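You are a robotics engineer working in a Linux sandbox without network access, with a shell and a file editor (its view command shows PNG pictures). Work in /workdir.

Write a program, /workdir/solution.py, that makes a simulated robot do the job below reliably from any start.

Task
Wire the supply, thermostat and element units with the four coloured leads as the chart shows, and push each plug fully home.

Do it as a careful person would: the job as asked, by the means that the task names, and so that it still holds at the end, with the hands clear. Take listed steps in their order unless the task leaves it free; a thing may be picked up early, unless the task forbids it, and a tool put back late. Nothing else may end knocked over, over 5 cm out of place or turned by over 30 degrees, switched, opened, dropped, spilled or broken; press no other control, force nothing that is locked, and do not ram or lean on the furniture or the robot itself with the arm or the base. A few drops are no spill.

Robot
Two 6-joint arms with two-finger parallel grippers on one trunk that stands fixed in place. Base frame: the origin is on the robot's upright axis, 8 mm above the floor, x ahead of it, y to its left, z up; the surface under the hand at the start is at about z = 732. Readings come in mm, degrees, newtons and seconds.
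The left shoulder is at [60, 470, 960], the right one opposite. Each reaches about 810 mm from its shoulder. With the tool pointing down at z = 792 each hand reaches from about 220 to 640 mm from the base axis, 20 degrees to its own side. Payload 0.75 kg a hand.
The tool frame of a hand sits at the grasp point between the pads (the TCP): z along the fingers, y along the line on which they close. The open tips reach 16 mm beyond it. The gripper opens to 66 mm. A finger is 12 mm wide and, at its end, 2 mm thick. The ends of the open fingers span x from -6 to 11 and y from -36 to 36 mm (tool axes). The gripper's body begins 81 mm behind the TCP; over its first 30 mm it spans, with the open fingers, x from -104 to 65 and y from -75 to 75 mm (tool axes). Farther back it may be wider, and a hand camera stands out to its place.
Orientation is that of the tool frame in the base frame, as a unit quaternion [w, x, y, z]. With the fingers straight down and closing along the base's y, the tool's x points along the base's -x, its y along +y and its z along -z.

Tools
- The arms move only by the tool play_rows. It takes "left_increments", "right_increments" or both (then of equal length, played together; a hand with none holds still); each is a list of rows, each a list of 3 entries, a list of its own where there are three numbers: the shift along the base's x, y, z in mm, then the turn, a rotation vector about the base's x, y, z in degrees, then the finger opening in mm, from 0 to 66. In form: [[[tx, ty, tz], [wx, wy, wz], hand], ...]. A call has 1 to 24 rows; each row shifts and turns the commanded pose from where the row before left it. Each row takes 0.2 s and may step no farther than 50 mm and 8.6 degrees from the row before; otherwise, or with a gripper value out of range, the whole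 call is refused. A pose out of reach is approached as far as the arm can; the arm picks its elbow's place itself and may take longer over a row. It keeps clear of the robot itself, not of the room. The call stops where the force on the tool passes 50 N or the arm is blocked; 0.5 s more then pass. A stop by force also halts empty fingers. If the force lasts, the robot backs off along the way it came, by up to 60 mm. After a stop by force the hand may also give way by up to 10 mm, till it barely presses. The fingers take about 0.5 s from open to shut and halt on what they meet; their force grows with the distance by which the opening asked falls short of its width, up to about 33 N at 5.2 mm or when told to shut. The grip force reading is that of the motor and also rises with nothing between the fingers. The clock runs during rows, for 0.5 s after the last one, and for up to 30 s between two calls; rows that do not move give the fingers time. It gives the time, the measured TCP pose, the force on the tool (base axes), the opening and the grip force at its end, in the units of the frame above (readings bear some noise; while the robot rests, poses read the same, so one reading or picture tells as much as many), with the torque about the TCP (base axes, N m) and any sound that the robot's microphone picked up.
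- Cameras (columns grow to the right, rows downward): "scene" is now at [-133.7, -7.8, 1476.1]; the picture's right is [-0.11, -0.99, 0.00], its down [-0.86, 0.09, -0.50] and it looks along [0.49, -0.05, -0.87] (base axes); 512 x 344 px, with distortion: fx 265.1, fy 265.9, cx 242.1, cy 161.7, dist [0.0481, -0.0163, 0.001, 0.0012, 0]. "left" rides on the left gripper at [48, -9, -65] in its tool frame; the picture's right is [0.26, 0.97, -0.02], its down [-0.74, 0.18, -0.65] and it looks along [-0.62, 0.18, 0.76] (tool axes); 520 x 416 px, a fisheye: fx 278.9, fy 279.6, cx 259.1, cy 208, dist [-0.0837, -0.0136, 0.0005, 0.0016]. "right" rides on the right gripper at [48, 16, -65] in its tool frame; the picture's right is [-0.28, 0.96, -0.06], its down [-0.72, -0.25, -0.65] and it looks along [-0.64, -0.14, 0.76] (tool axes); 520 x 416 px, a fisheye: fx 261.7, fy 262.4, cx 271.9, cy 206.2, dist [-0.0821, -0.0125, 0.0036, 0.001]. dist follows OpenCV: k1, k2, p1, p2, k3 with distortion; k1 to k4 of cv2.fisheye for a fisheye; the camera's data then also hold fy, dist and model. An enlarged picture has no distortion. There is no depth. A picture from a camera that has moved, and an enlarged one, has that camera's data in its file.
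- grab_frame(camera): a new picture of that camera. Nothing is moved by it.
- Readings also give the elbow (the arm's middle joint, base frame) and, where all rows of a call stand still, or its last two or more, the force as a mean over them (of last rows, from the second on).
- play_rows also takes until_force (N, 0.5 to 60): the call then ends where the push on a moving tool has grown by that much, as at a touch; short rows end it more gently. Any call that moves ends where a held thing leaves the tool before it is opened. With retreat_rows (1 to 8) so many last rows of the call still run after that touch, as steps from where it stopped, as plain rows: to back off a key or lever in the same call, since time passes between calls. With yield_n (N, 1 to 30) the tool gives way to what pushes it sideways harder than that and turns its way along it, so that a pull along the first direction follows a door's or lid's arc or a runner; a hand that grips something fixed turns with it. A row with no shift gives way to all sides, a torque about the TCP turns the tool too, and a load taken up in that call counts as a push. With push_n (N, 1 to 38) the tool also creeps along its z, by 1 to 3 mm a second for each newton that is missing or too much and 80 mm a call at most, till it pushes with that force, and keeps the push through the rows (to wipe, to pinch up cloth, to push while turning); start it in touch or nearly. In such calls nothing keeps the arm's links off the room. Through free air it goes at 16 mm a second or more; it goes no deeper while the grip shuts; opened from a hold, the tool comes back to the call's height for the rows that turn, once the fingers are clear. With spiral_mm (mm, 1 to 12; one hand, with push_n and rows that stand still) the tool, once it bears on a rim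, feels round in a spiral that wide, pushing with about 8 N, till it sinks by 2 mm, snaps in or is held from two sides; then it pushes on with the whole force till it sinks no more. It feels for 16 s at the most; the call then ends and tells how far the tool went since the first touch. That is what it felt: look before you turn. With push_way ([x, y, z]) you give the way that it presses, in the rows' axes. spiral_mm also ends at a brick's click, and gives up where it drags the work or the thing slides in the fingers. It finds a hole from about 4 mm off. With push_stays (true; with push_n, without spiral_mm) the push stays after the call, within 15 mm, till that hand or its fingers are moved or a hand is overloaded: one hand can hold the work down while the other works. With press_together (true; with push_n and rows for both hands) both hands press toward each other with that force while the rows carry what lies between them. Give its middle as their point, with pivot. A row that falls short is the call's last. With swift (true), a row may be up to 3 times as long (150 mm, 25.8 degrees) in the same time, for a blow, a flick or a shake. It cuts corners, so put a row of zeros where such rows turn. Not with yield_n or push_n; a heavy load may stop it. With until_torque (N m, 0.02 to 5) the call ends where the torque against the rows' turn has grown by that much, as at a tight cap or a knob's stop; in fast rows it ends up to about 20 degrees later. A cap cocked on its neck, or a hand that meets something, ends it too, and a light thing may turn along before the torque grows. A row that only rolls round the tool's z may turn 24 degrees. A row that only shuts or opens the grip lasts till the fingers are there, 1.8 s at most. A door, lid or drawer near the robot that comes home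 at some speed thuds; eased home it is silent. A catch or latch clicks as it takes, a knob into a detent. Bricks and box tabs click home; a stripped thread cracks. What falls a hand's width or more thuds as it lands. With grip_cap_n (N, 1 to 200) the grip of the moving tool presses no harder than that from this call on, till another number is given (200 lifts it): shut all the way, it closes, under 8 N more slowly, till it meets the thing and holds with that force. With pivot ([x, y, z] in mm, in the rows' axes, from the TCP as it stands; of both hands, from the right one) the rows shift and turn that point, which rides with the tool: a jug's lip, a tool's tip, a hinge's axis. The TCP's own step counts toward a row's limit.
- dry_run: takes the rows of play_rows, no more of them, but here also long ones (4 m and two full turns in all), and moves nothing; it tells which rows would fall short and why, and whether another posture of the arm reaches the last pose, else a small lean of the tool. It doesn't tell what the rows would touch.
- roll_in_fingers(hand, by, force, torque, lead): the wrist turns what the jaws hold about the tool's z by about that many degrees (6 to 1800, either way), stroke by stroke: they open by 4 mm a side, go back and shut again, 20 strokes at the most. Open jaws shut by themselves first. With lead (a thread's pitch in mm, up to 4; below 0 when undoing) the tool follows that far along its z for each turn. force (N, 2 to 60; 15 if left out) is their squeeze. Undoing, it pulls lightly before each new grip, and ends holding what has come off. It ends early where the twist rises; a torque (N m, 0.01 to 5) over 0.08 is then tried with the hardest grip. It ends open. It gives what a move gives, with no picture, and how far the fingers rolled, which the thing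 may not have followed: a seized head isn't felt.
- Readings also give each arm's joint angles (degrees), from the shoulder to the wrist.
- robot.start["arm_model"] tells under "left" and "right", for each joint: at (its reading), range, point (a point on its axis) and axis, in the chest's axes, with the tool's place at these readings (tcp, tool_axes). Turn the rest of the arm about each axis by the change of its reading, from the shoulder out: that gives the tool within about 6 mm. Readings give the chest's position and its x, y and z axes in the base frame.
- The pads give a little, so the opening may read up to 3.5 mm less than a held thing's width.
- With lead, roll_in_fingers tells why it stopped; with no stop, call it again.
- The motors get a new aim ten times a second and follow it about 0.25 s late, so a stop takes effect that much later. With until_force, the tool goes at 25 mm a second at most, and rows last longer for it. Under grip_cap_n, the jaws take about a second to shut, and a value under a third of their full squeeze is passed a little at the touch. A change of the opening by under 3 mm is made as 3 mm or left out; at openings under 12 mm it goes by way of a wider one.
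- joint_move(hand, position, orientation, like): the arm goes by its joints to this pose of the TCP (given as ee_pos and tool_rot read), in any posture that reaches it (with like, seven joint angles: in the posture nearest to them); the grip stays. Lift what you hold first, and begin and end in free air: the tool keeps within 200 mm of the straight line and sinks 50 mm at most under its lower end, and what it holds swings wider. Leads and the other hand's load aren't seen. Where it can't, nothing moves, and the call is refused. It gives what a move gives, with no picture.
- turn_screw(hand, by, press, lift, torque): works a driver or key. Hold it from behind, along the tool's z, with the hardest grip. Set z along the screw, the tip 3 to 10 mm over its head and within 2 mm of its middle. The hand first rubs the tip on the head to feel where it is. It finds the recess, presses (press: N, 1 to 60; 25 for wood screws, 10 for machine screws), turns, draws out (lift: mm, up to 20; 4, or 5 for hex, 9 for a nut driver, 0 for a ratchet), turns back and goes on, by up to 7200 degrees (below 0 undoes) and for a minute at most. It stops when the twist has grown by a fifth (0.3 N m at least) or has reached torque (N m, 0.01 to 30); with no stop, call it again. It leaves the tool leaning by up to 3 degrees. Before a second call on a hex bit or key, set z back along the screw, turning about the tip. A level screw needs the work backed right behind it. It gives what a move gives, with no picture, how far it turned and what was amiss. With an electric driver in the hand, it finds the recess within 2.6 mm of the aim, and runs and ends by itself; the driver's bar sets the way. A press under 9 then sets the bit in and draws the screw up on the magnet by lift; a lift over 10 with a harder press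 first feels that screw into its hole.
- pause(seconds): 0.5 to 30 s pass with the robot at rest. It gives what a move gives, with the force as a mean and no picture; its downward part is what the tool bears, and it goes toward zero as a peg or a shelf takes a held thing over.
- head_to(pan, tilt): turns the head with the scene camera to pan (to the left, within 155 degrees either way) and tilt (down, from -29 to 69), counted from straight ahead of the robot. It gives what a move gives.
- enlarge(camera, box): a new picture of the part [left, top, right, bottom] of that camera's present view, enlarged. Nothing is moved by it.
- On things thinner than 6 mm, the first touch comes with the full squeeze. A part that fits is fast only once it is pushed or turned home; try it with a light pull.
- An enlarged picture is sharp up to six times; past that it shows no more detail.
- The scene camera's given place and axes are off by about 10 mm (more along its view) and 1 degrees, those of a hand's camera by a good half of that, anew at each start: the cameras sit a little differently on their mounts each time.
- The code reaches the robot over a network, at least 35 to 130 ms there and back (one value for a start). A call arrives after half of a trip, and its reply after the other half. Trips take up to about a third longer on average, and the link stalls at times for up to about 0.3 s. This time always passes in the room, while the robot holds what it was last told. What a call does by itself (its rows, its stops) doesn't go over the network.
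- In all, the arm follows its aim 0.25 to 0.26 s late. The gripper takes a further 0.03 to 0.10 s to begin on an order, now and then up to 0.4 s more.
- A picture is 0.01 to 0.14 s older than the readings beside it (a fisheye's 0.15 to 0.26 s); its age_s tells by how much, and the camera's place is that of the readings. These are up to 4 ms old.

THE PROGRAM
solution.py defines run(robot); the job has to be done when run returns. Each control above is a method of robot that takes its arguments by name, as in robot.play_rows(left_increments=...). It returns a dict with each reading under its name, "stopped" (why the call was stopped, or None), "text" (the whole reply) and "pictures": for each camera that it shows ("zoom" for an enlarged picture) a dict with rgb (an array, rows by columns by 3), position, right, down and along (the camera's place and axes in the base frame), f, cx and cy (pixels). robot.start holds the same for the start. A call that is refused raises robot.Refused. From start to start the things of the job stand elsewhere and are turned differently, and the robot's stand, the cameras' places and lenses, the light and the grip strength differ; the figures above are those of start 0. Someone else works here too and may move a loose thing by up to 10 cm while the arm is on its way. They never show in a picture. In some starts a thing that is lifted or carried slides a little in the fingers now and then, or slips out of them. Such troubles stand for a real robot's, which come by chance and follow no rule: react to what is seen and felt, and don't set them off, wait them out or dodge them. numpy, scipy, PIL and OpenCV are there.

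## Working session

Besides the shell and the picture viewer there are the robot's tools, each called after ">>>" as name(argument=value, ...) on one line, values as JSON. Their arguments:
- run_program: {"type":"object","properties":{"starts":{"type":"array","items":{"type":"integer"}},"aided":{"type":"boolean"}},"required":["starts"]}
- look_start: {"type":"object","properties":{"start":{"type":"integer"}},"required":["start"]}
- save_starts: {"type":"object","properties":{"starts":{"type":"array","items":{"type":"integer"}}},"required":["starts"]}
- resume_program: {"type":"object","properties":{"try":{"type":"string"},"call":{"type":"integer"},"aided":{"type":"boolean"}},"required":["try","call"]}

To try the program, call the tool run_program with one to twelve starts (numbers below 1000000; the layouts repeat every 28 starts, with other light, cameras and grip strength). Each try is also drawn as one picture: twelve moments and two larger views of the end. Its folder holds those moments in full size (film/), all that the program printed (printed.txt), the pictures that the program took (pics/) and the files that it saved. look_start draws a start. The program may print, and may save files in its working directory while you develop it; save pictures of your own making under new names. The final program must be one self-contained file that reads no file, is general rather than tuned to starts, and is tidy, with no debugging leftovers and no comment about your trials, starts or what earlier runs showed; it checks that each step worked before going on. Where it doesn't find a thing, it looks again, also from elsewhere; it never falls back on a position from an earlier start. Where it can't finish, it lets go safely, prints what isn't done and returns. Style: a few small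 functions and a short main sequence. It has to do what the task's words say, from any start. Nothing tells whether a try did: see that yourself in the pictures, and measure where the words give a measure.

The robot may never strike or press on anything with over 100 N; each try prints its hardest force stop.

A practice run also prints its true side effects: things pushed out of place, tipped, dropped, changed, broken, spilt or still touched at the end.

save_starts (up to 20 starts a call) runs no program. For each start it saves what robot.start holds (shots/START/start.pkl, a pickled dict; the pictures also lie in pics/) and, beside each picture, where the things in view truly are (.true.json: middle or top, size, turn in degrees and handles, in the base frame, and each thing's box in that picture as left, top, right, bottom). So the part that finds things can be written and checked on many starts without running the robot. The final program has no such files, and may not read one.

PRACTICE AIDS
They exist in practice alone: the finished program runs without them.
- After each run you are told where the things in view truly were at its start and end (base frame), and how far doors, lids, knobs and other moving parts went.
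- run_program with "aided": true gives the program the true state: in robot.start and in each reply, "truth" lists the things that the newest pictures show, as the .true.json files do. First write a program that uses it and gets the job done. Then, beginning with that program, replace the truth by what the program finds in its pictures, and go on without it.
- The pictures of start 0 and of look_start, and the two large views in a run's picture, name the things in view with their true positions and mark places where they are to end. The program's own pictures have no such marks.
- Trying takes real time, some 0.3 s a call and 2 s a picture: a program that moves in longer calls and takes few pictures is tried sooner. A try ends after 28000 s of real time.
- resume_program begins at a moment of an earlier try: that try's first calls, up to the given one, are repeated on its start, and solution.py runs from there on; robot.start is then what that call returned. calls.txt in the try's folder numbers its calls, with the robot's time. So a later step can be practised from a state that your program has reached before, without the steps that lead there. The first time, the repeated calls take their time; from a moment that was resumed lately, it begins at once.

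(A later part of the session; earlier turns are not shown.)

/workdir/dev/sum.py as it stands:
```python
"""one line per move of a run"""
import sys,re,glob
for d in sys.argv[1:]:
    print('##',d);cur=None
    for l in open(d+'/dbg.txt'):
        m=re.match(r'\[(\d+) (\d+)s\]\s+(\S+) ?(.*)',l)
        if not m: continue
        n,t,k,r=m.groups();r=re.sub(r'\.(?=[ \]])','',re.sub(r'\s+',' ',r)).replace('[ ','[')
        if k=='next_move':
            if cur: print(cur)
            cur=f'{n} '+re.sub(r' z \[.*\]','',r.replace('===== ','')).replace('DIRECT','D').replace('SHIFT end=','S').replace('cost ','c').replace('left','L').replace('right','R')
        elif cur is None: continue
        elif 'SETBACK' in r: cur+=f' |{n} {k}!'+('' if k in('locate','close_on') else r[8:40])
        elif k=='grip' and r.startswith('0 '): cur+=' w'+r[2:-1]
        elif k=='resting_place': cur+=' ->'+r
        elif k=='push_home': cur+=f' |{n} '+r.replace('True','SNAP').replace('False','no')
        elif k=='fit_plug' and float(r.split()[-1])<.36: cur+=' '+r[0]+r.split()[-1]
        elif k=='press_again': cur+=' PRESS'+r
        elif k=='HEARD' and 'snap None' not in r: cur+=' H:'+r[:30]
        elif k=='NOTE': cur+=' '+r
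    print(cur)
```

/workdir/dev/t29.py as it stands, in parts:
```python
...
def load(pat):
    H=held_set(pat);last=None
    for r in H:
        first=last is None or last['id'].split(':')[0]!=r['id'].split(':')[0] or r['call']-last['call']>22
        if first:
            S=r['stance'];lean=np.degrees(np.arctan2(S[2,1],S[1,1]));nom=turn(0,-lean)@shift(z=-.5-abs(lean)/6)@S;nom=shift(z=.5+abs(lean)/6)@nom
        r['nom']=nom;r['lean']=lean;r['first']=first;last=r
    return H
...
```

```bash
cd /workdir && cp -r src /tmp/src_v2; python3 dev/sum.py runs/022_start* | cut -c1-260; ls runs/022_start14
```

```text
## runs/022_start10
79 brown 0 L D [401 179 746 120] c472 w13.1 |112 SNAP [0.76 -0.28 -0.72]
120 brown 3 L D [412 -14 746 -80] c30 w12.9 |153 SNAP [0.06 0.31 -0.08]
162 red 5 R D [327 -49 746 -75] c526 w12.9 |193 SNAP [-0.77 0.19 0.21]
203 red 4 L S62 [371 140 746 92] c192 w2.7 ->[402 142 746 59]
226 red 4 L D [381 199 746 120] c104 w12.9 l0.33 |260 SNAP [1.15 0.77 -0.93]
270 green 2 L D [485 126 746 10] c380 w13.0 |303 SNAP [0.3 0.54 -0.43]
313 green 7 L S38 [466 9 746 -91] c231 w3.0 ->[378 -45 746 -31]
337 green 7 R D [406 -59 746 -40] c0 w18.3 w13.0 |378 SNAP [0.2 0.12 -0.16]
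388 blue 1 L D [299 320 746 30] c634 w12.9 |418 SNAP [-0.01 0.2 -0.33]
428 blue 6 R D [271 -95 746 -100] c16 w13.0 |455 no [-15.54 0.82 -3.77] |475 SNAP [0.47 0.34 -0.04]
## runs/022_start11
83 green 2 L D [355 252 743 90] c439 w12.5 |109 no [-14.36 -0.1 0.16] |132 SNAP [-0.31 -0 0.34]
140 green 7 R S50 [472 -123 743 0] c175 w2.6 ->[393 -125 743 5]
162 green 7 R D [432 -157 743 -55] c0 w12.5 |196 SNAP [-0.95 0.62 0.57]
205 brown 0 L D [313 296 743 100] c523 w12.2 |244 SNAP [0.83 -0.1 -0.51]
253 brown 3 L D [436 -70 743 -60] c16 w12.2 |291 SNAP [0.58 -0.03 0.19]
301 blue 6 R D [323 -207 743 -90] c604 w12.2 |335 SNAP [-1.23 0.67 0.77]
345 blue 1 L S98? [246 112 743 140] c201 w2.3 ->[375 175 743 172]
370 blue 1 L D [309 221 743 105] c0 w12.5 |396 no [-13.94 0.25 -0.77] |420 SNAP [0.26 -0.09 0.02]
430 red 4 R D [332 150 743 110] c635 w12.5 |464 SNAP [-0.64 0.52 0.7 ]
474 red 5 R S0 [313 -160 743 -160] c154 w15.8 w12.2 ->[370 -207 743 155] H:thud None
507 red 5 R S0 [344 -192 743 -175] c154 r0.32 w15.5 w15.5
539 red 5 R S38 [378 -189 743 -159] c203 w2.6 ->[359 -89 743 -85] H:thud None
562 red 5 R S62 [397 -172 743 -136] c221 |565 locate!
574 red 5 R S86 [411 -151 743 -121] c227 |577 locate!
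586 red 5 R S0 [340 -184 743 -175] c264 w12.5 ->[341 -109 743 155]
610 red 5 R D [330 -155 743 170] c22 w12.5 |639 no [-12.36 1.49 -0.69] |654 no [-12.56 0.73 0.08] H:None stopped in row 1 (right h |680 SNAP [-0.02 -0.05 0.46]
## runs/022_start13
82 red 5 R S0 [399 -90 749 -145] c504 w12.2 ->[411 -165 749 -90]
102 red 5 R D [415 -172 749 -95] c414 w12.3 |138 SNAP [1.41 -0.25 -0.2 ]
146 red 4 R D [453 78 749 60] c16 w12.9 w12.5 |188 SNAP [-1.64 -0.15 1.02]
197 brown 0 L D [377 90 749 110] c345 w12.2 |231 SNAP [0.28 -0.04 -0.77]
241 brown 3 L D [418 -90 749 -70] c0 w12.2 |272 SNAP [0.95 0.14 -0.05]
282 green 7 R D [362 -188 749 -90] c535 w12.3 |314 SNAP [-0.15 0.21 -0.45]
324 green 2 L D [356 182 749 85] c0 w12.2 |354 SNAP [-0.18 0.13 0.32]
364 blue 1 L S38 [264 164 749 137] c806 w3.0 ->[307 267 749 -120]
388 blue 6 R D [271 -88 749 -105] c627 w12.5 |420 SNAP [-0.14 0.58 -0.52]
430 blue 1 L D [280 202 749 120] c30 w14.2 w13.7 |470 SNAP [-0.99 0.86 0.29]
## runs/022_start14
78 green 2 L D [370 149 733 80] c380 w11.9 |111 SNAP [0.36 0.7 -0.32]
119 green 7 R S98 [482 -157 733 -68] c235 w2.3 ->[324 -101 733 -41]
141 green 7 R D [403 -168 733 -40] c0 w11.9 H:None stopped in row 1 (right h |179 no [-1.53 -0.51 -0.4 ] w11.9 H:None stopped in row 1 (right h |205 SNAP [1.35 -0.4 -0.17] PRESS7
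214 brown 3 R D [405 -106 733 -105] c533 w11.9 H:None stopped in row 2 (right h |248 no [-3.53 -0.17 -0.87] w12.2 H:None stopped in row 2 (right h |275 no [-3.88 -0.36 -0.43] PRESS3 w11.9 |300 SNAP [0.73 1.13 -0.32] PRESS3 H:None stopped in row 4 (left ha H:No
316 brown 0 L D [406 282 733 95] c7 w11.9 |351 SNAP [-1.53 0.63 0.05]
361 blue 6 R D [256 -221 733 -125] c641 w14.2 w13.6 |403 SNAP [1.05 -0.78 -0.97]
413 blue 1 L D [264 195 733 100] c16 w12.8 w12.5 |457 SNAP [0.11 0.7 -0.47]
467 red 5 R D [288 -125 733 -120] c619 w14.2 w13.6 |510 SNAP [1.16 -1.11 -0.72]
520 red 4 R D [336 99 733 100] c0 w11.9 H:None stopped in row 2 (right h |557 no [0.02 -0.38 -0.66] w11.9 |584 SNAP [1.31 -0.25 -0.57] PRESS4
## runs/022_start15
81 green 7 R D [419 -185 757 -85] c420 w12.9 |115 SNAP [1 0.11 -1.39]
123 green 2 L D [433 232 757 75] c16 w12.9 |157 SNAP [-0.29 -0.72 0.53]
166 brown 0 L S50 [462 120 757 76] c555 w2.8 ->[384 176 757 59]
189 brown 0 L D [438 172 757 -10] c469 w12.9 |224 SNAP [0.65 -0.62 -0.48]
233 brown 3 L D [394 -44 757 -80] c0 w12.9 |268 SNAP [-0.22 -0.86 0.29]
278 red 5 L D [324 -49 757 -120] c579 w12.9 |312 SNAP [-0.99 -0.8 1.26]
322 red 4 L D [321 150 757 95] c0 w12.9 |355 SNAP [-1.34 -0.91 1.47]
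365 blue 1 L D [231 269 757 90] c651 w13.5 w13.4 |400 no [-12.03 -0.12 -0.37] |422 SNAP [5.1 -0.88 -1.42]
432 blue 6 R S50? [237 -133 757 -115] c207 w2.8 ->[267 -59 757 -112]
455 blue 6 R D [225 -150 757 -120] c30 w13.6 w12.8 |498 no [6.04 0.17 2.13] w12.9 |523 SNAP [0.08 0.41 -0.18] PRESS6
## runs/022_start16
82 brown 0 L D [474 97 742 80] c390 w12.3 |116 SNAP [1.67 -0.61 -0.21]
124 brown 3 R D [447 -138 742 -55] c32 w12.4 |157 SNAP [1.28 -0.3 -0.65]
166 green 7 R D [414 -265 742 -100] c439 w12.4 |200 SNAP [1.8 -0.38 -1.38]
210 green 2 L D [371 156 742 70] c0 w12.1 |236 no [-13.56 -1.52 0.01] |254 SNAP [0.59 -0.26 0.39]
264 red 5 R D [330 -147 742 -90] c542 w12.1 |302 no [-1.67 -0.14 -0.75] w12.4 |324 SNAP [0.47 -0.07 -0.34] PRESS5
334 red 4 R D [330 69 742 90] c0 w12.2 H:None stopped in row 2 (right h |371 no [-3.34 0.01 -0.18] w12.3 |394 SNAP [0.02 -0.15 -0.12] PRESS4
404 blue 1 L D [292 247 742 110] c654 w12.1 |438 SNAP [0.66 -1.01 -0.17]
448 blue 6 L S38? [235 -78 742 -119] c203 w2.4 ->[339 -16 742 -141]
471 blue 6 R S0 [251 -112 742 -85] c212 w12.7 ->[302 -152 742 -67]
494 blue 6 R D [301 -156 742 -65] c0 w12.2 |528 SNAP [2 -0.08 -1.24]
## runs/022_start8
78 green 7 R D [408 -172 740 -75] c535 w12.2 |112 SNAP [1.45 0.2 -0.9 ]
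120 green 2 L D [343 177 740 95] c0 w12.0 |154 SNAP [-1.23 -0.34 0.09]
163 brown 3 R D [458 -246 740 -125] c604 w12.0 H:None stopped in row 2 (right h |199 SNAP [0.41 0.57 0.1 ]
209 brown 0 L D [407 110 740 110] c6 w12.0 H:None stopped in row 1 (left ha |247 no [-1.76 0.27 -0.72] w12.2 |270 SNAP [0.72 -0.23 -0.42] PRESS0
280 red 5 R D [346 -184 740 -120] c582 w12.0 |318 no [-3.89 0.92 -1.41] w12.4 |344 SNAP [0.22 -0.42 -0.82] PRESS5
354 red 4 L D [416 122 740 100] c27
364 red 4 L D [416 122 740 100] c137 w12.0 H:None stopped in row 1 (left ha |399 SNAP [-0.09 1.02 -0.63]
409 blue 1 L D [272 183 740 110] c637 w12.0 |443 SNAP [-1.57 -0.23 0.14]
453 blue 6 R D [282 -207 740 -110] c0 w12.0 |488 SNAP [1.07 0.45 -1.32]
## runs/022_start9
78 blue 6 R D [472 -156 751 -80] c403 w13.7 w13.7 |125 SNAP [1.03 0.53 -0.81]
133 blue 1 L D [307 243 751 105] c6 w11.9 H:None stopped in row 1 (left ha |170 no [-2.56 -0.16 0.02] w12.2 |195 SNAP [1.04 0.41 -0.48] PRESS1
204 green 7 R D [320 -185 751 -90] c500 w11.9 |241 SNAP [1.01 -0.54 -0.79]
250 green 2 L D [401 215 751 85] c0 w11.9 |284 SNAP [-1.73 -0.22 0.32]
293 brown 0 L D [468 155 751 75] c508 w0.0
313 brown 0 L D [451 154 751 75] c486 w13.0 w13.7 |350 no [-19.74 -1.96 -5.26] |364 no [-18.53 -2.85 -3.48] |378 no [-17.82 -2.56 -3.12] |392 no [-17.25 -2.19 -3.89] |406 no [-16.98 0.45 -2.48] |428 SNAP [-1.81 1.17 0.59]
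437 brown 3 L S206 [406 108 751 -99] c262 w1.8 ->[443 210 751 -98]
459 brown 3 L S206 [456 208 751 -88] c278 w0.0 ->[444 230 751 -110]
482 brown 3 L S146 [436 148 751 -92] c232 w1.8 ->[425 251 751 -103]
504 brown 3 L D [451 120 751 -70] c70 w12.2 |542 no [-3.32 -0.7 0.16] w12.2 |568 SNAP [0.02 -0.14 0.11] PRESS3
578 red 5 R D [277 -83 751 -100] c610 w11.9 |614 SNAP [1.25 -0.44 -1.04]
624 red 4 R D [298 93 751 90] c0 w12.2 |661 SNAP [0.82 -0.71 -0.33]
calls.pkl
calls.txt
dbg.txt
film
film.png
pics
printed.txt
rec.pkl
solution.py
states.pkl
```

View /workdir/runs/022_start14/film.png

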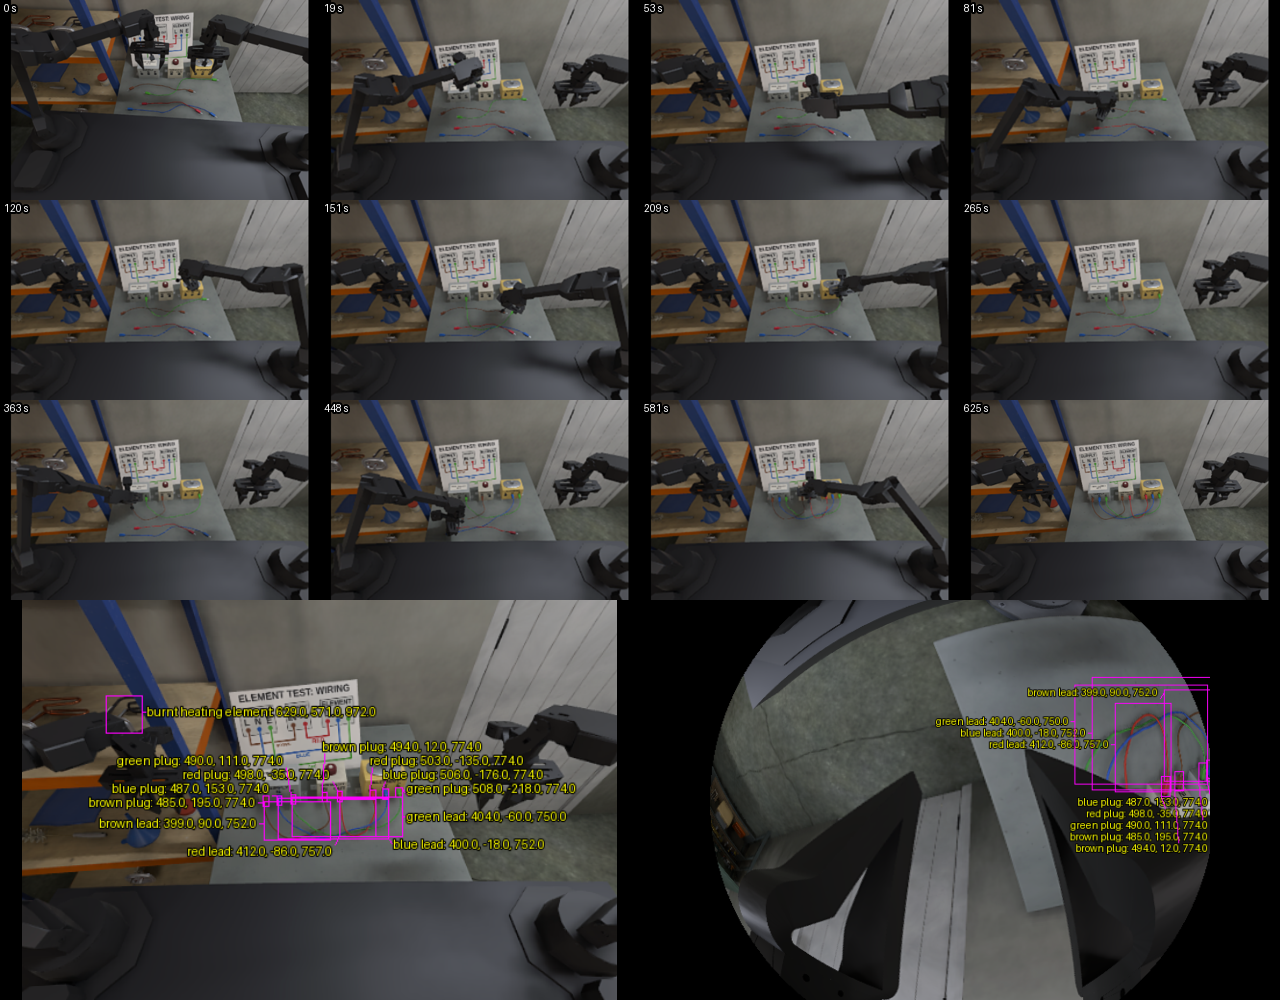

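```bash
cd /workdir && awk -F'[][ ]' '($2>=234 && $2<=250)||($2>=263&&$2<=277)||($2>=289&&$2<=310)' runs/022_start14/dbg.txt | cut -c1-150 | sed 's/  */ /g'; python3 - <<'E'
import pickle
st,c=pickle.load(open('runs/022_start14/calls.pkl','rb'))
for k in range(299,308): print(k,len(list(c[k-1][1].values())[0]),[round(x,1) for x in list(c[k-1][1].values())[0][0][0]],c[k-1][2]['left_ee_pos'],c[k-1][2]['left_ft_force'],c[k-1][2]['left_joint angles'])
st,c=pickle.load(open('runs/022_start8/calls.pkl','rb'))
for k in range(355,358): print(k,c[k-1][2]['text'][:300])
E
```

```text
[234 244s] adv 0.00 [-0.22 0.67 -0.6 -0.13 0.37 -0.07] [-12.5 -14.1 1.9] 
[235 245s] adv 0.00 [-0.11 0.04 -0.21 -0.22 0.27 -0.21] [-11.3 -12.7 2.9] 
[236 245s] adv 0.00 [ 0.1 -0.29 -0.42 -0.22 0.27 -0.21] [-12.2 -14.1 2.8] 
[237 246s] adv 0.00 [ 0.11 -0.52 0.46 -0.22 0.27 -0.22] [-13. -14. 1.8] 
[238 247s] adv 0.00 [ 0.45 0.03 -0.65 -0.24 0.4 -0.21] [-12.1 -15.7 2.5] 
[239 248s] adv 0.00 [ 0.19 0.58 -0.17 -0.24 0.4 -0.21] [-13.6 -14.1 3.9] 
[240 249s] adv 0.00 [-1.52 0.12 0.03 -0.21 0.54 -0.42] [-15.9 -16.8 5. ] 
[241 250s] adv 2.50 [-0.5 0.23 0.3 -0.38 0.72 -0.08] [-15.7 -15.1 4.9] 
[242 250s] adv 2.50 [-1.04 -0.02 0.51 -0.24 0.75 -0.28] [-18. -16.9 5.9] 
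[243 251s] adv 5.00 [-1.15 -0.19 0.51 -0.16 0.73 -0.04] [-18.6 -15.6 5.3] 
[244 252s] adv 7.50 [-2.01 0.04 0.5 -0.35 1.01 -0.39] [-26.5 -23.7 6.7] 
[245 253s] adv 10.00 [-1.9 0.23 0.1 -0.46 1. -0.41] [-31.1 -25.7 7. ] 
[246 254s] adv 12.50 [-2.21 0.2 -0. -0.46 1. -0.41] [-31.3 -23.7 7.1] 
[247 255s] adv 15.00 [-2.21 0.1 -0. -0.46 1. -0.41] [-36.3 -28.6 5.3] 
[248 257s] HEARD None stopped in row 2 (right hand): the force on the tool passed its limit at 50 N (the readings are from after the stop); the comm
[248 257s] push_home False [-3.53 -0.17 -0.87]
[250 259s] grip 21.90 22.00
[263 274s] adv 0.00 [-0.8 -0.16 -0.22 -0.57 0.26 -0.39] [-10.3 -14.5 3.6] 
[264 275s] adv 0.00 [-0.51 0.23 -0.12 -0.71 0.36 -0.29] [ -9.8 -12.4 4. ] 
[265 276s] grip 0 12.20
[265 276s] close_on [-0.22 0.63 0.17 -0.48 0.37 -0.24] 13.10
[266 277s] adv 0.00 [-2.36 0.15 0.1 -0.61 0.48 -0.45] [-18.3 -21.7 6.4] 
[267 278s] adv 2.50 [-2.31 0.25 0.2 -0.71 0.63 -0.58] [-10. -5.2 6. ] 
[268 279s] adv 5.00 [-2.3 0.24 0.1 -0.6 0.74 -0.55] [-23.2 -22.6 5.5] 
[269 280s] adv 7.50 [-2.37 0.13 0.1 -0.58 0.86 -0.65] [-25. -22.5 6.5] 
[270 281s] adv 10.00 [-2.14 0.14 0.1 -0.69 0.86 -0.68] [-30.8 -27.2 5.3] 
[271 282s] adv 12.50 [-2.14 0.33 -0.11 -0.67 0.87 -0.79] [-29.6 -24.5 6.1] 
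[272 283s] adv 15.00 [-2.05 0.21 -0.11 -0.56 0.98 -0.75] [-27.7 -19.8 4.6] 
[273 284s] adv 17.50 [-1.82 0. -0.01 -0.64 0.88 -0.9 ] [-37. -30.5 6.4] 
[274 285s] adv 20.00 [-1.83 -0.03 -0.31 -0.69 0.86 -0.68] [-37.3 -24.5 5.3] 
[275 286s] HEARD None stopped in row 2 (right hand): the force on the tool passed its limit at 50 N (the readings are from after the stop); the comm
[275 286s] push_home False [-3.88 -0.36 -0.43]
[276 287s] press_again 3
[277 288s] grip 21.90 22.00
[289 303s] adv 0.00 [-0.36 -0.33 0.72 -0.16 -0.01 -0.31] [-0.4 -0.4 2.9] 
[290 304s] adv 0.00 [-0.25 -0.38 0.53 -0.18 -0.02 -0.19] [-1.5 2. 4. ] 
[291 304s] adv 0.00 [-0.19 0.49 -1.52 0.05 0.08 -0.12] [-4.7 7.7 4.4] 
[292 306s] grip 0 11.90
[292 306s] close_on [ 0.17 0.04 -1.25 -0.19 -0.15 -0.05] 12.78
[293 307s] adv 0.00 [-2.46 -0.23 0.02 0.08 0.23 0.12] [-13.5 16. 4.7] 
[294 308s] adv 2.50 [-2.4 -0.21 0.14 0.01 0.49 0.33] [-9.6 6.7 5. ] 
[295 308s] adv 5.00 [-2.38 0.02 0.03 0.11 0.38 0.47] [-14.9 12.2 5.3] 
[296 310s] adv 7.50 [-2.35 0.19 0.04 0.1 0.49 0.46] [-21.9 19.5 4.5] 
[297 310s] adv 10.00 [-2.17 0.12 -0.07 -0.21 0.36 0.87] [-19.5 10.6 5.8] 
[298 312s] adv 12.50 [-2.07 0.68 -0.15 -0.06 0.48 0.67] [-24.6 17.7 4.4] 
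[299 312s] HEARD snap None
[299 312s] adv 15.00 [ 0.78 0.98 -0.01 -0. 0.24 0.32] [-22.2 11.4 1.8] snap
[300 313s] adv 15.00 [-2.31 0.65 -0.1 -0.33 0.37 0.72] [-30.7 22.2 4.2] 
[300 313s] push_home True [ 0.73 1.13 -0.32]
[301 315s] press_again 3
[302 316s] grip 21.90 22.00
[303 318s] HEARD None stopped in row 4 (left hand): the force on the tool passed its limit at 50 N (the readings are from after the stop); the comma
[304 319s] grip 23.00 22.30
[305 320s] HEARD None stopped in row 5 (left hand): the force on the tool passed its limit at 50 N (the readings are from after the stop); the comma
[306 321s] grip 23.00 24.60
[307 322s] HEARD None stopped in row 5 (left hand): the force on the tool passed its limit at 50 N (the readings are from after the stop); the comma
[308 324s] grip 23.00 22.00
299 2 [3.9, 3.1, 0.9] [480.2, -1.4, 791.3] [-22.2, 11.4, 1.8] [55.7, 58.4, 0.0, 51.5, -29.8, 55.6, 67.2]
300 1 [3.3, 0.6, 0.1] [480.4, -1.5, 791.2] [-30.7, 22.2, 4.2] [55.7, 58.5, 0.0, 51.4, -29.6, 55.6, 67.6]
301 6 [-8.4, -6.1, -0.9] [480.1, -2.5, 791.3] [6.1, -9.7, -2.4] [55.8, 58.3, 0.0, 51.7, -29.9, 55.1, 68.3]
302 2 [0.0, 0.0, 0.0] [479.3, -1.5, 789.7] [6.7, -10.4, -1.8] [55.8, 58.3, 0.0, 52.0, -29.9, 55.1, 68.3]
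303 5 [-4.5, -0.1, 8.8] [474.8, 2.0, 791.1] [-5.2, 8.5, -1.1] [55.9, 56.9, 0.0, 54.6, -30.2, 54.3, 69.5]
304 2 [0.0, 0.0, 0.0] [474.8, 2.0, 791.1] [-6.5, 9.8, -0.3] [55.9, 56.9, 0.0, 54.6, -30.2, 54.4, 69.5]
305 6 [-3.0, -0.3, 7.7] [473.7, 3.5, 792.1] [-6.2, 11.5, 2.1] [56.0, 56.4, 0.0, 55.3, -30.5, 54.3, 70.5]
306 2 [0.0, 0.0, 0.0] [473.8, 2.9, 792.4] [3.6, -7.5, 0.4] [56.0, 56.4, 0.0, 55.3, -30.5, 54.1, 70.2]
307 6 [-2.9, -0.4, 7.8] [470.4, 2.0, 795.2] [-5.1, 8.9, 0.6] [56.3, 55.5, 0.0, 56.5, -30.5, 53.6, 71.6]
355 time_s: 396.1
left_ee_pos: [416.7, 107.7, 905.1]
left_tool_rot: [-0.138, 0.739, -0.627, -0.201]
left_ft_force: [-8.1, 11.1, 1.0]
left_moment: [-0.06, -0.21, -0.02]
left_width: 40.0
left_gripper_force: 0.1
left_joint angles: [49.9, 64.2, 0.0, 17.3, -13.8, 123.7, 144.2]
left_elbow: [251.0, 243.0, 1037
356 time_s: 397.4
left_ee_pos: [416.0, 108.1, 904.0]
left_tool_rot: [-0.137, 0.741, -0.624, -0.206]
left_ft_force: [-6.9, 8.1, -0.2]
left_mean force: [-6.64, 8.38, 0.65]
left_moment: [-0.32, -0.17, -0.05]
left_width: 23.2
left_gripper_force: 0.1
left_joint angles: [49.9, 65.6, 0.0, 15.0, -13.8, 125.2, 1
357 time_s: 399.0
left_ee_pos: [409.6, 110.4, 920.2]
left_tool_rot: [-0.138, 0.741, -0.623, -0.209]
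left_ft_force: [14.1, -18.8, -0.9]
left_mean force: [8.78, -10.91, -3.17]
left_moment: [0.34, 0.17, 0.06]
left_width: 23.2
left_gripper_force: 0.0
left_joint angles: [50.2, 61.6, 0.0, 19.9, -13.4, 124.7, 
```

>>> run_program(starts=[17,18,19,20,21,22,23,24,25,26,27])

```text
start 17: the program ran to its end; ended at 545 s after 516 calls; force stops 3, the hardest at 50 N; side effects: none; picture: runs/023_start17/film.png
truly, at the start (base frame, mm): blue lead middle [299.0, -49.0, 748.0]; blue plug middle [262.0, 165.0, 752.0], turned -111.0 degrees; blue plug middle [319.0, -254.0, 752.0], turned 1.0 degrees; red lead middle [344.0, 5.0, 748.0]; red plug middle [335.0, 168.0, 752.0], turned -57.0 degrees; red plug middle [318.0, -157.0, 752.0], turned -88.0 degrees; green lead middle [454.0, -32.0, 748.0]; green plug middle [437.0, 205.0, 752.0], turned -63.0 degrees; green plug middle [506.0, -269.0, 752.0], turned -63.0 degrees; brown lead middle [474.0, -166.0, 749.0]; brown plug middle [511.0, 13.0, 752.0], turned -127.0 degrees; brown plug middle [438.0, -346.0, 752.0], turned -126.0 degrees
truly, at the end (base frame, mm): blue lead middle [434.0, -89.0, 767.0]; blue plug middle [523.0, 81.0, 788.0], turned 162.0 degrees; blue plug middle [537.0, -248.0, 788.0], turned 141.0 degrees; red lead middle [442.0, -156.0, 776.0]; red plug middle [531.0, -107.0, 788.0], turned -161.0 degrees; red plug middle [535.0, -205.0, 788.0], turned 101.0 degrees; green lead middle [435.0, -128.0, 763.0]; green plug middle [525.0, 39.0, 788.0], turned -85.0 degrees; green plug middle [538.0, -291.0, 788.0], turned -179.0 degrees; brown lead middle [429.0, 28.0, 767.0]; brown plug middle [521.0, 125.0, 788.0], turned 25.0 degrees; brown plug middle [529.0, -59.0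, 788.0], turned 92.0 degrees; burnt heating element middle [673.0, 498.0, 986.0], turned -88.0 degrees
Trying again: the left arm fell short.
All eight plugs are home.

start 18: the program ran to its end; ended at 375 s after 334 calls; force stops 42, the hardest at 50 N; side effects: rig brown lead is still touched; picture: runs/023_start18/film.png
truly, at the start (base frame, mm): blue lead middle [235.0, -61.0, 739.0]; blue plug middle [194.0, 169.0, 743.0], turned 69.0 degrees; blue plug middle [261.0, -289.0, 743.0], turned -26.0 degrees; red lead middle [340.0, 51.0, 741.0]; red plug middle [348.0, 214.0, 743.0], turned 113.0 degrees; red plug middle [293.0, -103.0, 743.0], turned -107.0 degrees; green lead middle [307.0, 50.0, 739.0]; green plug middle [252.0, 289.0, 743.0], turned -14.0 degrees; green plug middle [362.0, -189.0, 743.0], turned 107.0 degrees; brown lead middle [443.0, 44.0, 739.0]; brown plug middle [378.0, 211.0, 743.0], turned -93.0 degrees; brown plug middle [381.0, -124.0, 743.0], turned -75.0 degrees
truly, at the end (base frame, mm): blue lead middle [235.0, -61.0, 739.0]; blue plug middle [194.0, 169.0, 743.0], turned 68.0 degrees; blue plug middle [261.0, -289.0, 743.0], turned -26.0 degrees; red lead middle [365.0, -71.0, 753.0]; red plug middle [358.0, 47.0, 743.0], turned -118.0 degrees; red plug middle [497.0, -94.0, 780.0], turned 102.0 degrees; green lead middle [307.0, 50.0, 739.0]; green plug middle [252.0, 289.0, 743.0], turned -8.0 degrees; green plug middle [362.0, -189.0, 743.0], turned 111.0 degrees; brown lead middle [414.0, 95.0, 812.0]; brown plug middle [475.0, 235.0, 780.0], turned -89.0 degrees; brown plug middle [486.0, 51.0, 780.0], turned 83.0 degrees; wiring chart middle [740.0, 29.0, 860.0], turned -85.0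 degrees
ht hand): the force on the tool passed its limit at 50 N (the readings are from after the stop); the commanded pose is now the measured one.
Trying again: stopped in row 4 (right hand): the force on the tool passed its limit at 50 N (the readings are from after the stop); the commanded pose is now the measured one.
Trying again: stopped in row 4 (right hand): the force on the tool passed its limit at 50 N (the readings are from after the stop); the commanded pose is now the measured one.
Trying again: stopped in row 4 (right hand): the force on the tool passed its limit at 50 N (the readings are from after the stop); the commanded pose is now the measured one.
Trying again: stopped in row 4 (right hand): the force on the tool passed its limit at 50 N (the readings are from after the stop); the commanded pose is now the measured one.
Trying again: stopped in row 4 (right hand): the force on the tool passed its limit at 50 N (the readings are from after the stop); the commanded pose is now the measured one.
Trying again: stopped in row 4 (right hand): the force on the tool passed its limit at 50 N (the readings are from after the stop); the commanded pose is now the measured one.
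Trying again: stopped in row 4 (right hand): the force on the tool passed its limit at 50 N (the readings are from after the stop); the commanded pose is now the measured one.
Trying again: stopped in row 4 (right hand): the force on the tool passed its limit at 50 N (the readings are from after the stop); the commanded pose is now the measured one.
Trying again: stopped in row 4 (right hand): the force on the tool passed its limit at 50 N (the readings are from after the stop); the commanded pose is now the measured one.
Trying again: stopped in row 4 (right hand): the force on the tool passed its limit at 50 N (the readings are from after the stop); the commanded pose is now the measured one.
Trying again: stopped in row 4 (right hand): the force on the tool passed its limit at 50 N (the readings are from after the stop); the commanded pose is now the measured one.
Trying again: stopped in row 4 (right hand): the force on the tool passed its limit at 50 N (the readings are from after the stop); the commanded pose is now the measured one.
Stopped: stopped in row 4 (right hand): the force on the tool passed its limit at 50 N (the readings are from after the stop); the commanded pose is now the measured one.
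Not plugged home: supply N, supply E, thermostat OUT, element N, element E.

start 19: the program ran to its end; ended at 575 s after 542 calls; force stops 2, the hardest at 50 N; side effects: none; picture: runs/023_start19/film.png
truly, at the start (base frame, mm): blue lead middle [251.0, -7.0, 738.0]; blue plug middle [333.0, 207.0, 742.0], turned -94.0 degrees; blue plug middle [300.0, -225.0, 742.0], turned -84.0 degrees; red lead middle [429.0, 61.0, 739.0]; red plug middle [363.0, 194.0, 742.0], turned 40.0 degrees; red plug middle [359.0, -49.0, 742.0], turned 139.0 degrees; green lead middle [493.0, -17.0, 738.0]; green plug middle [516.0, 225.0, 742.0], turned -109.0 degrees; green plug middle [447.0, -254.0, 742.0], turned 35.0 degrees; brown lead middle [453.0, 53.0, 738.0]; brown plug middle [420.0, 227.0, 742.0], turned 9.0 degrees; brown plug middle [403.0, -132.0, 742.0], turned 162.0 degrees
truly, at the end (base frame, mm): blue lead middle [432.0, -44.0, 755.0]; blue plug middle [524.0, 126.0, 778.0], turned 174.0 degrees; blue plug middle [536.0, -204.0, 778.0], turned 140.0 degrees; red lead middle [442.0, -113.0, 765.0]; red plug middle [531.0, -63.0, 778.0], turned -122.0 degrees; red plug middle [535.0, -162.0, 778.0], turned 172.0 degrees; green lead middle [438.0, -82.0, 753.0]; green plug middle [525.0, 83.0, 777.0], turned -48.0 degrees; green plug middle [538.0, -246.0, 777.0], turned 171.0 degrees; brown lead middle [431.0, 64.0, 755.0]; brown plug middle [522.0, 168.0, 778.0], turned 131.0 degrees; brown plug middle [529.0, -16.0, 778.0], turned -89.0 degrees
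Trying again: stopped in row 5 (left hand): the held thing left the tool; the commanded pose is now the measured one.
All eight plugs are home.

start 20: the program ran to its end; ended at 524 s after 511 calls; force stops 1, the hardest at 50 N; side effects: none; picture: runs/023_start20/film.png
truly, at the start (base frame, mm): blue lead middle [228.0, -16.0, 742.0]; blue plug middle [282.0, 212.0, 746.0], turned -51.0 degrees; blue plug middle [260.0, -254.0, 746.0], turned -154.0 degrees; red lead middle [414.0, 108.0, 743.0]; red plug middle [442.0, 249.0, 746.0], turned -81.0 degrees; red plug middle [426.0, -52.0, 746.0], turned -114.0 degrees; green lead middle [405.0, 7.0, 743.0]; green plug middle [339.0, 213.0, 746.0], turned -33.0 degrees; green plug middle [369.0, -233.0, 746.0], turned 32.0 degrees; brown lead middle [438.0, -25.0, 746.0]; brown plug middle [463.0, 160.0, 746.0], turned -105.0 degrees; brown plug middle [448.0, -221.0, 746.0], turned -22.0 degrees
truly, at the end (base frame, mm): blue lead middle [414.0, 14.0, 761.0]; blue plug middle [515.0, 177.0, 784.0], turned -56.0 degrees; blue plug middle [507.0, -153.0, 784.0], turned 10.0 degrees; red lead middle [426.0, -43.0, 763.0]; red plug middle [511.0, -12.0, 784.0], turned -146.0 degrees; red plug middle [508.0, -108.0, 784.0], turned 118.0 degrees; green lead middle [426.0, -47.0, 767.0]; green plug middle [514.0, 133.0, 784.0], turned -3.0 degrees; green plug middle [506.0, -197.0, 784.0], turned 118.0 degrees; brown lead middle [431.0, 101.0, 768.0]; brown plug middle [516.0, 221.0, 784.0], turned 57.0 degrees; brown plug middle [512.0, 37.0, 783.0], turned -99.0 degrees
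All eight plugs are home.

start 21: the program ran to its end; ended at 591 s after 591 calls; force stops 0; side effects: none; picture: runs/023_start21/film.png
truly, at the start (base frame, mm): blue lead middle [257.0, -90.0, 740.0]; blue plug middle [277.0, 151.0, 744.0], turned -61.0 degrees; blue plug middle [183.0, -313.0, 744.0], turned 21.0 degrees; red lead middle [350.0, -129.0, 743.0]; red plug middle [410.0, 21.0, 744.0], turned -44.0 degrees; red plug middle [270.0, -265.0, 744.0], turned -170.0 degrees; green lead middle [458.0, -50.0, 740.0]; green plug middle [480.0, 193.0, 744.0], turned 29.0 degrees; green plug middle [431.0, -290.0, 744.0], turned -143.0 degrees; brown lead middle [356.0, 7.0, 740.0]; brown plug middle [378.0, 199.0, 744.0], turned -72.0 degrees; brown plug middle [361.0, -188.0, 744.0], turned 110.0 degrees; wiring chart middle [718.0, -12.0, 860.0], turned -92.0 degrees
truly, at the end (base frame, mm): blue lead middle [390.0, -31.0, 761.0]; blue plug middle [504.0, 125.0, 779.0], turned -69.0 degrees; blue plug middle [471.0, -203.0, 779.0], turned -103.0 degrees; red lead middle [395.0, -93.0, 760.0]; red plug middle [485.0, -63.0, 779.0], turned 44.0 degrees; red plug middle [476.0, -161.0, 779.0], turned 148.0 degrees; green lead middle [389.0, -71.0, 756.0]; green plug middle [500.0, 83.0, 779.0], turned -37.0 degrees; green plug middle [467.0, -246.0, 779.0], turned 145.0 degrees; brown lead middle [404.0, 86.0, 759.0]; brown plug middle [508.0, 167.0, 779.0], turned -49.0 degrees; brown plug middle [490.0, -16.0, 779.0], turned 86.0 degrees
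Trying again: stopped in row 4 (right hand): the held thing left the tool; the commanded pose is now the measured one.
All eight plugs are home.

start 22: the program ran to its end; ended at 475 s after 465 calls; force stops 2, the hardest at 50 N; side effects: none; picture: runs/023_start22/film.png
truly, at the start (base frame, mm): blue lead middle [320.0, 36.0, 754.0]; blue plug middle [331.0, 256.0, 757.0], turned -58.0 degrees; blue plug middle [285.0, -200.0, 757.0], turned 157.0 degrees; red lead middle [351.0, 50.0, 753.0]; red plug middle [343.0, 210.0, 757.0], turned 36.0 degrees; red plug middle [288.0, -94.0, 757.0], turned 102.0 degrees; green lead middle [417.0, 57.0, 753.0]; green plug middle [419.0, 293.0, 757.0], turned -65.0 degrees; green plug middle [423.0, -173.0, 757.0], turned -70.0 degrees; brown lead middle [337.0, 0.0, 757.0]; brown plug middle [440.0, 124.0, 757.0], turned -167.0 degrees; brown plug middle [382.0, -170.0, 757.0], turned -113.0 degrees
truly, at the end (base frame, mm): blue lead middle [427.0, 39.0, 772.0]; blue plug middle [532.0, 198.0, 795.0], turned -172.0 degrees; blue plug middle [516.0, -131.0, 794.0], turned 121.0 degrees; red lead middle [431.0, -31.0, 776.0]; red plug middle [523.0, 9.0, 794.0], turned -90.0 degrees; red plug middle [518.0, -87.0, 794.0], turned 88.0 degrees; green lead middle [426.0, -8.0, 769.0]; green plug middle [530.0, 154.0, 794.0], turned 30.0 degrees; green plug middle [514.0, -175.0, 794.0], turned 44.0 degrees; brown lead middle [434.0, 157.0, 771.0]; brown plug middle [535.0, 243.0, 794.0], turned -5.0 degrees; brown plug middle [525.0, 58.0, 794.0], turned 138.0 degrees
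All eight plugs are home.

start 23: the program ran to its end; ended at 658 s after 636 calls; force stops 0; side effects: none; picture: runs/023_start23/film.png
truly, at the start (base frame, mm): blue lead middle [319.0, 51.0, 747.0]; blue plug middle [280.0, 264.0, 751.0], turned -61.0 degrees; blue plug middle [290.0, -156.0, 751.0], turned -79.0 degrees; red lead middle [452.0, 20.0, 750.0]; red plug middle [415.0, 169.0, 751.0], turned -107.0 degrees; red plug middle [486.0, -132.0, 751.0], turned -6.0 degrees; green lead middle [409.0, 97.0, 747.0]; green plug middle [442.0, 324.0, 751.0], turned -76.0 degrees; green plug middle [398.0, -138.0, 751.0], turned -51.0 degrees; brown lead middle [492.0, 78.0, 747.0]; brown plug middle [498.0, 250.0, 751.0], turned -101.0 degrees; brown plug middle [442.0, -64.0, 751.0], turned -159.0 degrees
truly, at the end (base frame, mm): blue lead middle [436.0, 61.0, 765.0]; blue plug middle [539.0, 228.0, 789.0], turned 47.0 degrees; blue plug middle [532.0, -102.0, 789.0], turned -96.0 degrees; red lead middle [445.0, -3.0, 772.0]; red plug middle [535.0, 38.0, 789.0], turned -90.0 degrees; red plug middle [533.0, -58.0, 789.0], turned -93.0 degrees; green lead middle [438.0, 21.0, 764.0]; green plug middle [538.0, 183.0, 789.0], turned -18.0 degrees; green plug middle [531.0, -147.0, 789.0], turned -161.0 degrees; brown lead middle [469.0, 143.0, 779.0]; brown plug middle [540.0, 272.0, 789.0], turned 32.0 degrees; brown plug middle [536.0, 88.0, 789.0], turned -128.0 degrees
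All eight plugs are home.

start 24: the program ran to its end; ended at 1056 s after 1033 calls; force stops 10, the hardest at 50 N; side effects: none; picture: runs/023_start24/film.png
truly, at the start (base frame, mm): blue lead middle [256.0, 130.0, 741.0]; blue plug middle [291.0, 346.0, 745.0], turned -53.0 degrees; blue plug middle [289.0, -99.0, 745.0], turned -41.0 degrees; red lead middle [351.0, 183.0, 743.0]; red plug middle [432.0, 322.0, 745.0], turned -42.0 degrees; red plug middle [308.0, 35.0, 746.0], turned -100.0 degrees; green lead middle [371.0, 50.0, 742.0]; green plug middle [322.0, 281.0, 745.0], turned -87.0 degrees; green plug middle [330.0, -143.0, 745.0], turned -96.0 degrees; brown lead middle [464.0, 132.0, 741.0]; brown plug middle [528.0, 315.0, 745.0], turned -119.0 degrees; brown plug middle [432.0, -59.0, 745.0], turned -119.0 degrees
truly, at the end (base frame, mm): blue lead middle [409.0, 48.0, 763.0]; blue plug middle [514.0, 204.0, 781.0], turned 22.0 degrees; blue plug middle [490.0, -125.0, 781.0], turned 90.0 degrees; red lead middle [413.0, -32.0, 761.0]; red plug middle [501.0, 16.0, 780.0], turned 77.0 degrees; red plug middle [494.0, -82.0, 781.0], turned 87.0 degrees; green lead middle [430.0, -5.0, 763.0]; green plug middle [511.0, 162.0, 781.0], turned 81.0 degrees; green plug middle [488.0, -167.0, 781.0], turned 85.0 degrees; brown lead middle [415.0, 161.0, 758.0]; brown plug middle [517.0, 247.0, 781.0], turned 80.0 degrees; brown plug middle [504.0, 63.0, 781.0], turned -97.0 degrees
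Trying again: stopped in row 2 (left hand): the force on the tool passed its limit at 50 N (the readings are from after the stop); the commanded pose is now the measured one.
All eight plugs are home.

start 25: the program ran to its end; ended at 504 s after 493 calls; force stops 0; side effects: none; picture: runs/023_start25/film.png
truly, at the start (base frame, mm): blue lead middle [260.0, -33.0, 751.0]; blue plug middle [319.0, 196.0, 755.0], turned -113.0 degrees; blue plug middle [321.0, -249.0, 755.0], turned -132.0 degrees; red lead middle [295.0, -168.0, 751.0]; red plug middle [306.0, -2.0, 755.0], turned -91.0 degrees; red plug middle [284.0, -333.0, 755.0], turned -106.0 degrees; green lead middle [395.0, -19.0, 751.0]; green plug middle [449.0, 209.0, 755.0], turned -60.0 degrees; green plug middle [371.0, -257.0, 755.0], turned -84.0 degrees; brown lead middle [366.0, -38.0, 752.0]; brown plug middle [469.0, 108.0, 755.0], turned 162.0 degrees; brown plug middle [352.0, -222.0, 755.0], turned 12.0 degrees
truly, at the end (base frame, mm): blue lead middle [414.0, -64.0, 770.0]; blue plug middle [499.0, 109.0, 792.0], turned -93.0 degrees; blue plug middle [523.0, -220.0, 792.0], turned 126.0 degrees; red lead middle [425.0, -133.0, 780.0]; red plug middle [513.0, -80.0, 792.0], turned -24.0 degrees; red plug middle [520.0, -177.0, 792.0], turned 1.0 degrees; green lead middle [418.0, -110.0, 767.0]; green plug middle [502.0, 65.0, 792.0], turned 102.0 degrees; green plug middle [526.0, -264.0, 792.0], turned 179.0 degrees; brown lead middle [410.0, 63.0, 770.0]; brown plug middle [496.0, 152.0, 792.0], turned -63.0 degrees; brown plug middle [509.0, -32.0, 792.0], turned 136.0 degrees; burnt heating element middle [637.0, 529.0, 992.0], turned -86.0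 degrees
All eight plugs are home.

start 26: the program ran to its end; ended at 562 s after 541 calls; force stops 0; side effects: none; picture: runs/023_start26/film.png
truly, at the start (base frame, mm): blue lead middle [297.0, 52.0, 738.0]; blue plug middle [303.0, 298.0, 742.0], turned -80.0 degrees; blue plug middle [291.0, -193.0, 742.0], turned -65.0 degrees; red lead middle [272.0, 89.0, 740.0]; red plug middle [242.0, 246.0, 742.0], turned 11.0 degrees; red plug middle [251.0, -69.0, 742.0], turned 169.0 degrees; green lead middle [320.0, -28.0, 738.0]; green plug middle [323.0, 214.0, 742.0], turned -43.0 degrees; green plug middle [397.0, -242.0, 742.0], turned -43.0 degrees; brown lead middle [391.0, -82.0, 738.0]; brown plug middle [472.0, 90.0, 742.0], turned -158.0 degrees; brown plug middle [361.0, -268.0, 742.0], turned -117.0 degrees
truly, at the end (base frame, mm): blue lead middle [402.0, 22.0, 757.0]; blue plug middle [504.0, 186.0, 778.0], turned 178.0 degrees; blue plug middle [496.0, -144.0, 778.0], turned 140.0 degrees; red lead middle [407.0, -46.0, 765.0]; red plug middle [499.0, -3.0, 778.0], turned -114.0 degrees; red plug middle [497.0, -101.0, 778.0], turned 114.0 degrees; green lead middle [403.0, -20.0, 754.0]; green plug middle [503.0, 143.0, 778.0], turned -59.0 degrees; green plug middle [495.0, -187.0, 778.0], turned 169.0 degrees; brown lead middle [407.0, 145.0, 756.0]; brown plug middle [505.0, 229.0, 778.0], turned -64.0 degrees; brown plug middle [500.0, 45.0, 778.0], turned 161.0 degrees
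Trying again: stopped in row 6 (left hand): the held thing left the tool; the commanded pose is now the measured one.
Trying again: stopped in row 7 (left hand): the held thing left the tool; the commanded pose is now the measured one.
All eight plugs are home.

start 27: the program ran to its end; ended at 615 s after 545 calls; force stops 0; side effects: none; picture: runs/023_start27/film.png
truly, at the start (base frame, mm): blue lead middle [356.0, 33.0, 736.0]; blue plug middle [386.0, 263.0, 740.0], turned -74.0 degrees; blue plug middle [317.0, -198.0, 740.0], turned -83.0 degrees; red lead middle [445.0, 122.0, 737.0]; red plug middle [524.0, 242.0, 740.0], turned -111.0 degrees; red plug middle [463.0, -35.0, 740.0], turned -77.0 degrees; green lead middle [499.0, -6.0, 736.0]; green plug middle [539.0, 224.0, 740.0], turned -79.0 degrees; green plug middle [441.0, -220.0, 740.0], turned -87.0 degrees; brown lead middle [398.0, -45.0, 736.0]; brown plug middle [481.0, 123.0, 740.0], turned -142.0 degrees; brown plug middle [380.0, -215.0, 740.0], turned -40.0 degrees
truly, at the end (base frame, mm): blue lead middle [421.0, -20.0, 755.0]; blue plug middle [535.0, 136.0, 777.0], turned 146.0 degrees; blue plug middle [501.0, -192.0, 777.0], turned -134.0 degrees; red lead middle [420.0, -87.0, 763.0]; red plug middle [516.0, -52.0, 777.0], turned 57.0 degrees; red plug middle [505.0, -148.0, 777.0], turned 87.0 degrees; green lead middle [418.0, -62.0, 750.0]; green plug middle [531.0, 93.0, 777.0], turned -153.0 degrees; green plug middle [496.0, -235.0, 777.0], turned 122.0 degrees; brown lead middle [438.0, 103.0, 754.0]; brown plug middle [540.0, 180.0, 777.0], turned -53.0 degrees; brown plug middle [521.0, -4.0, 777.0], turned 87.0 degrees
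All eight plugs are home.
```

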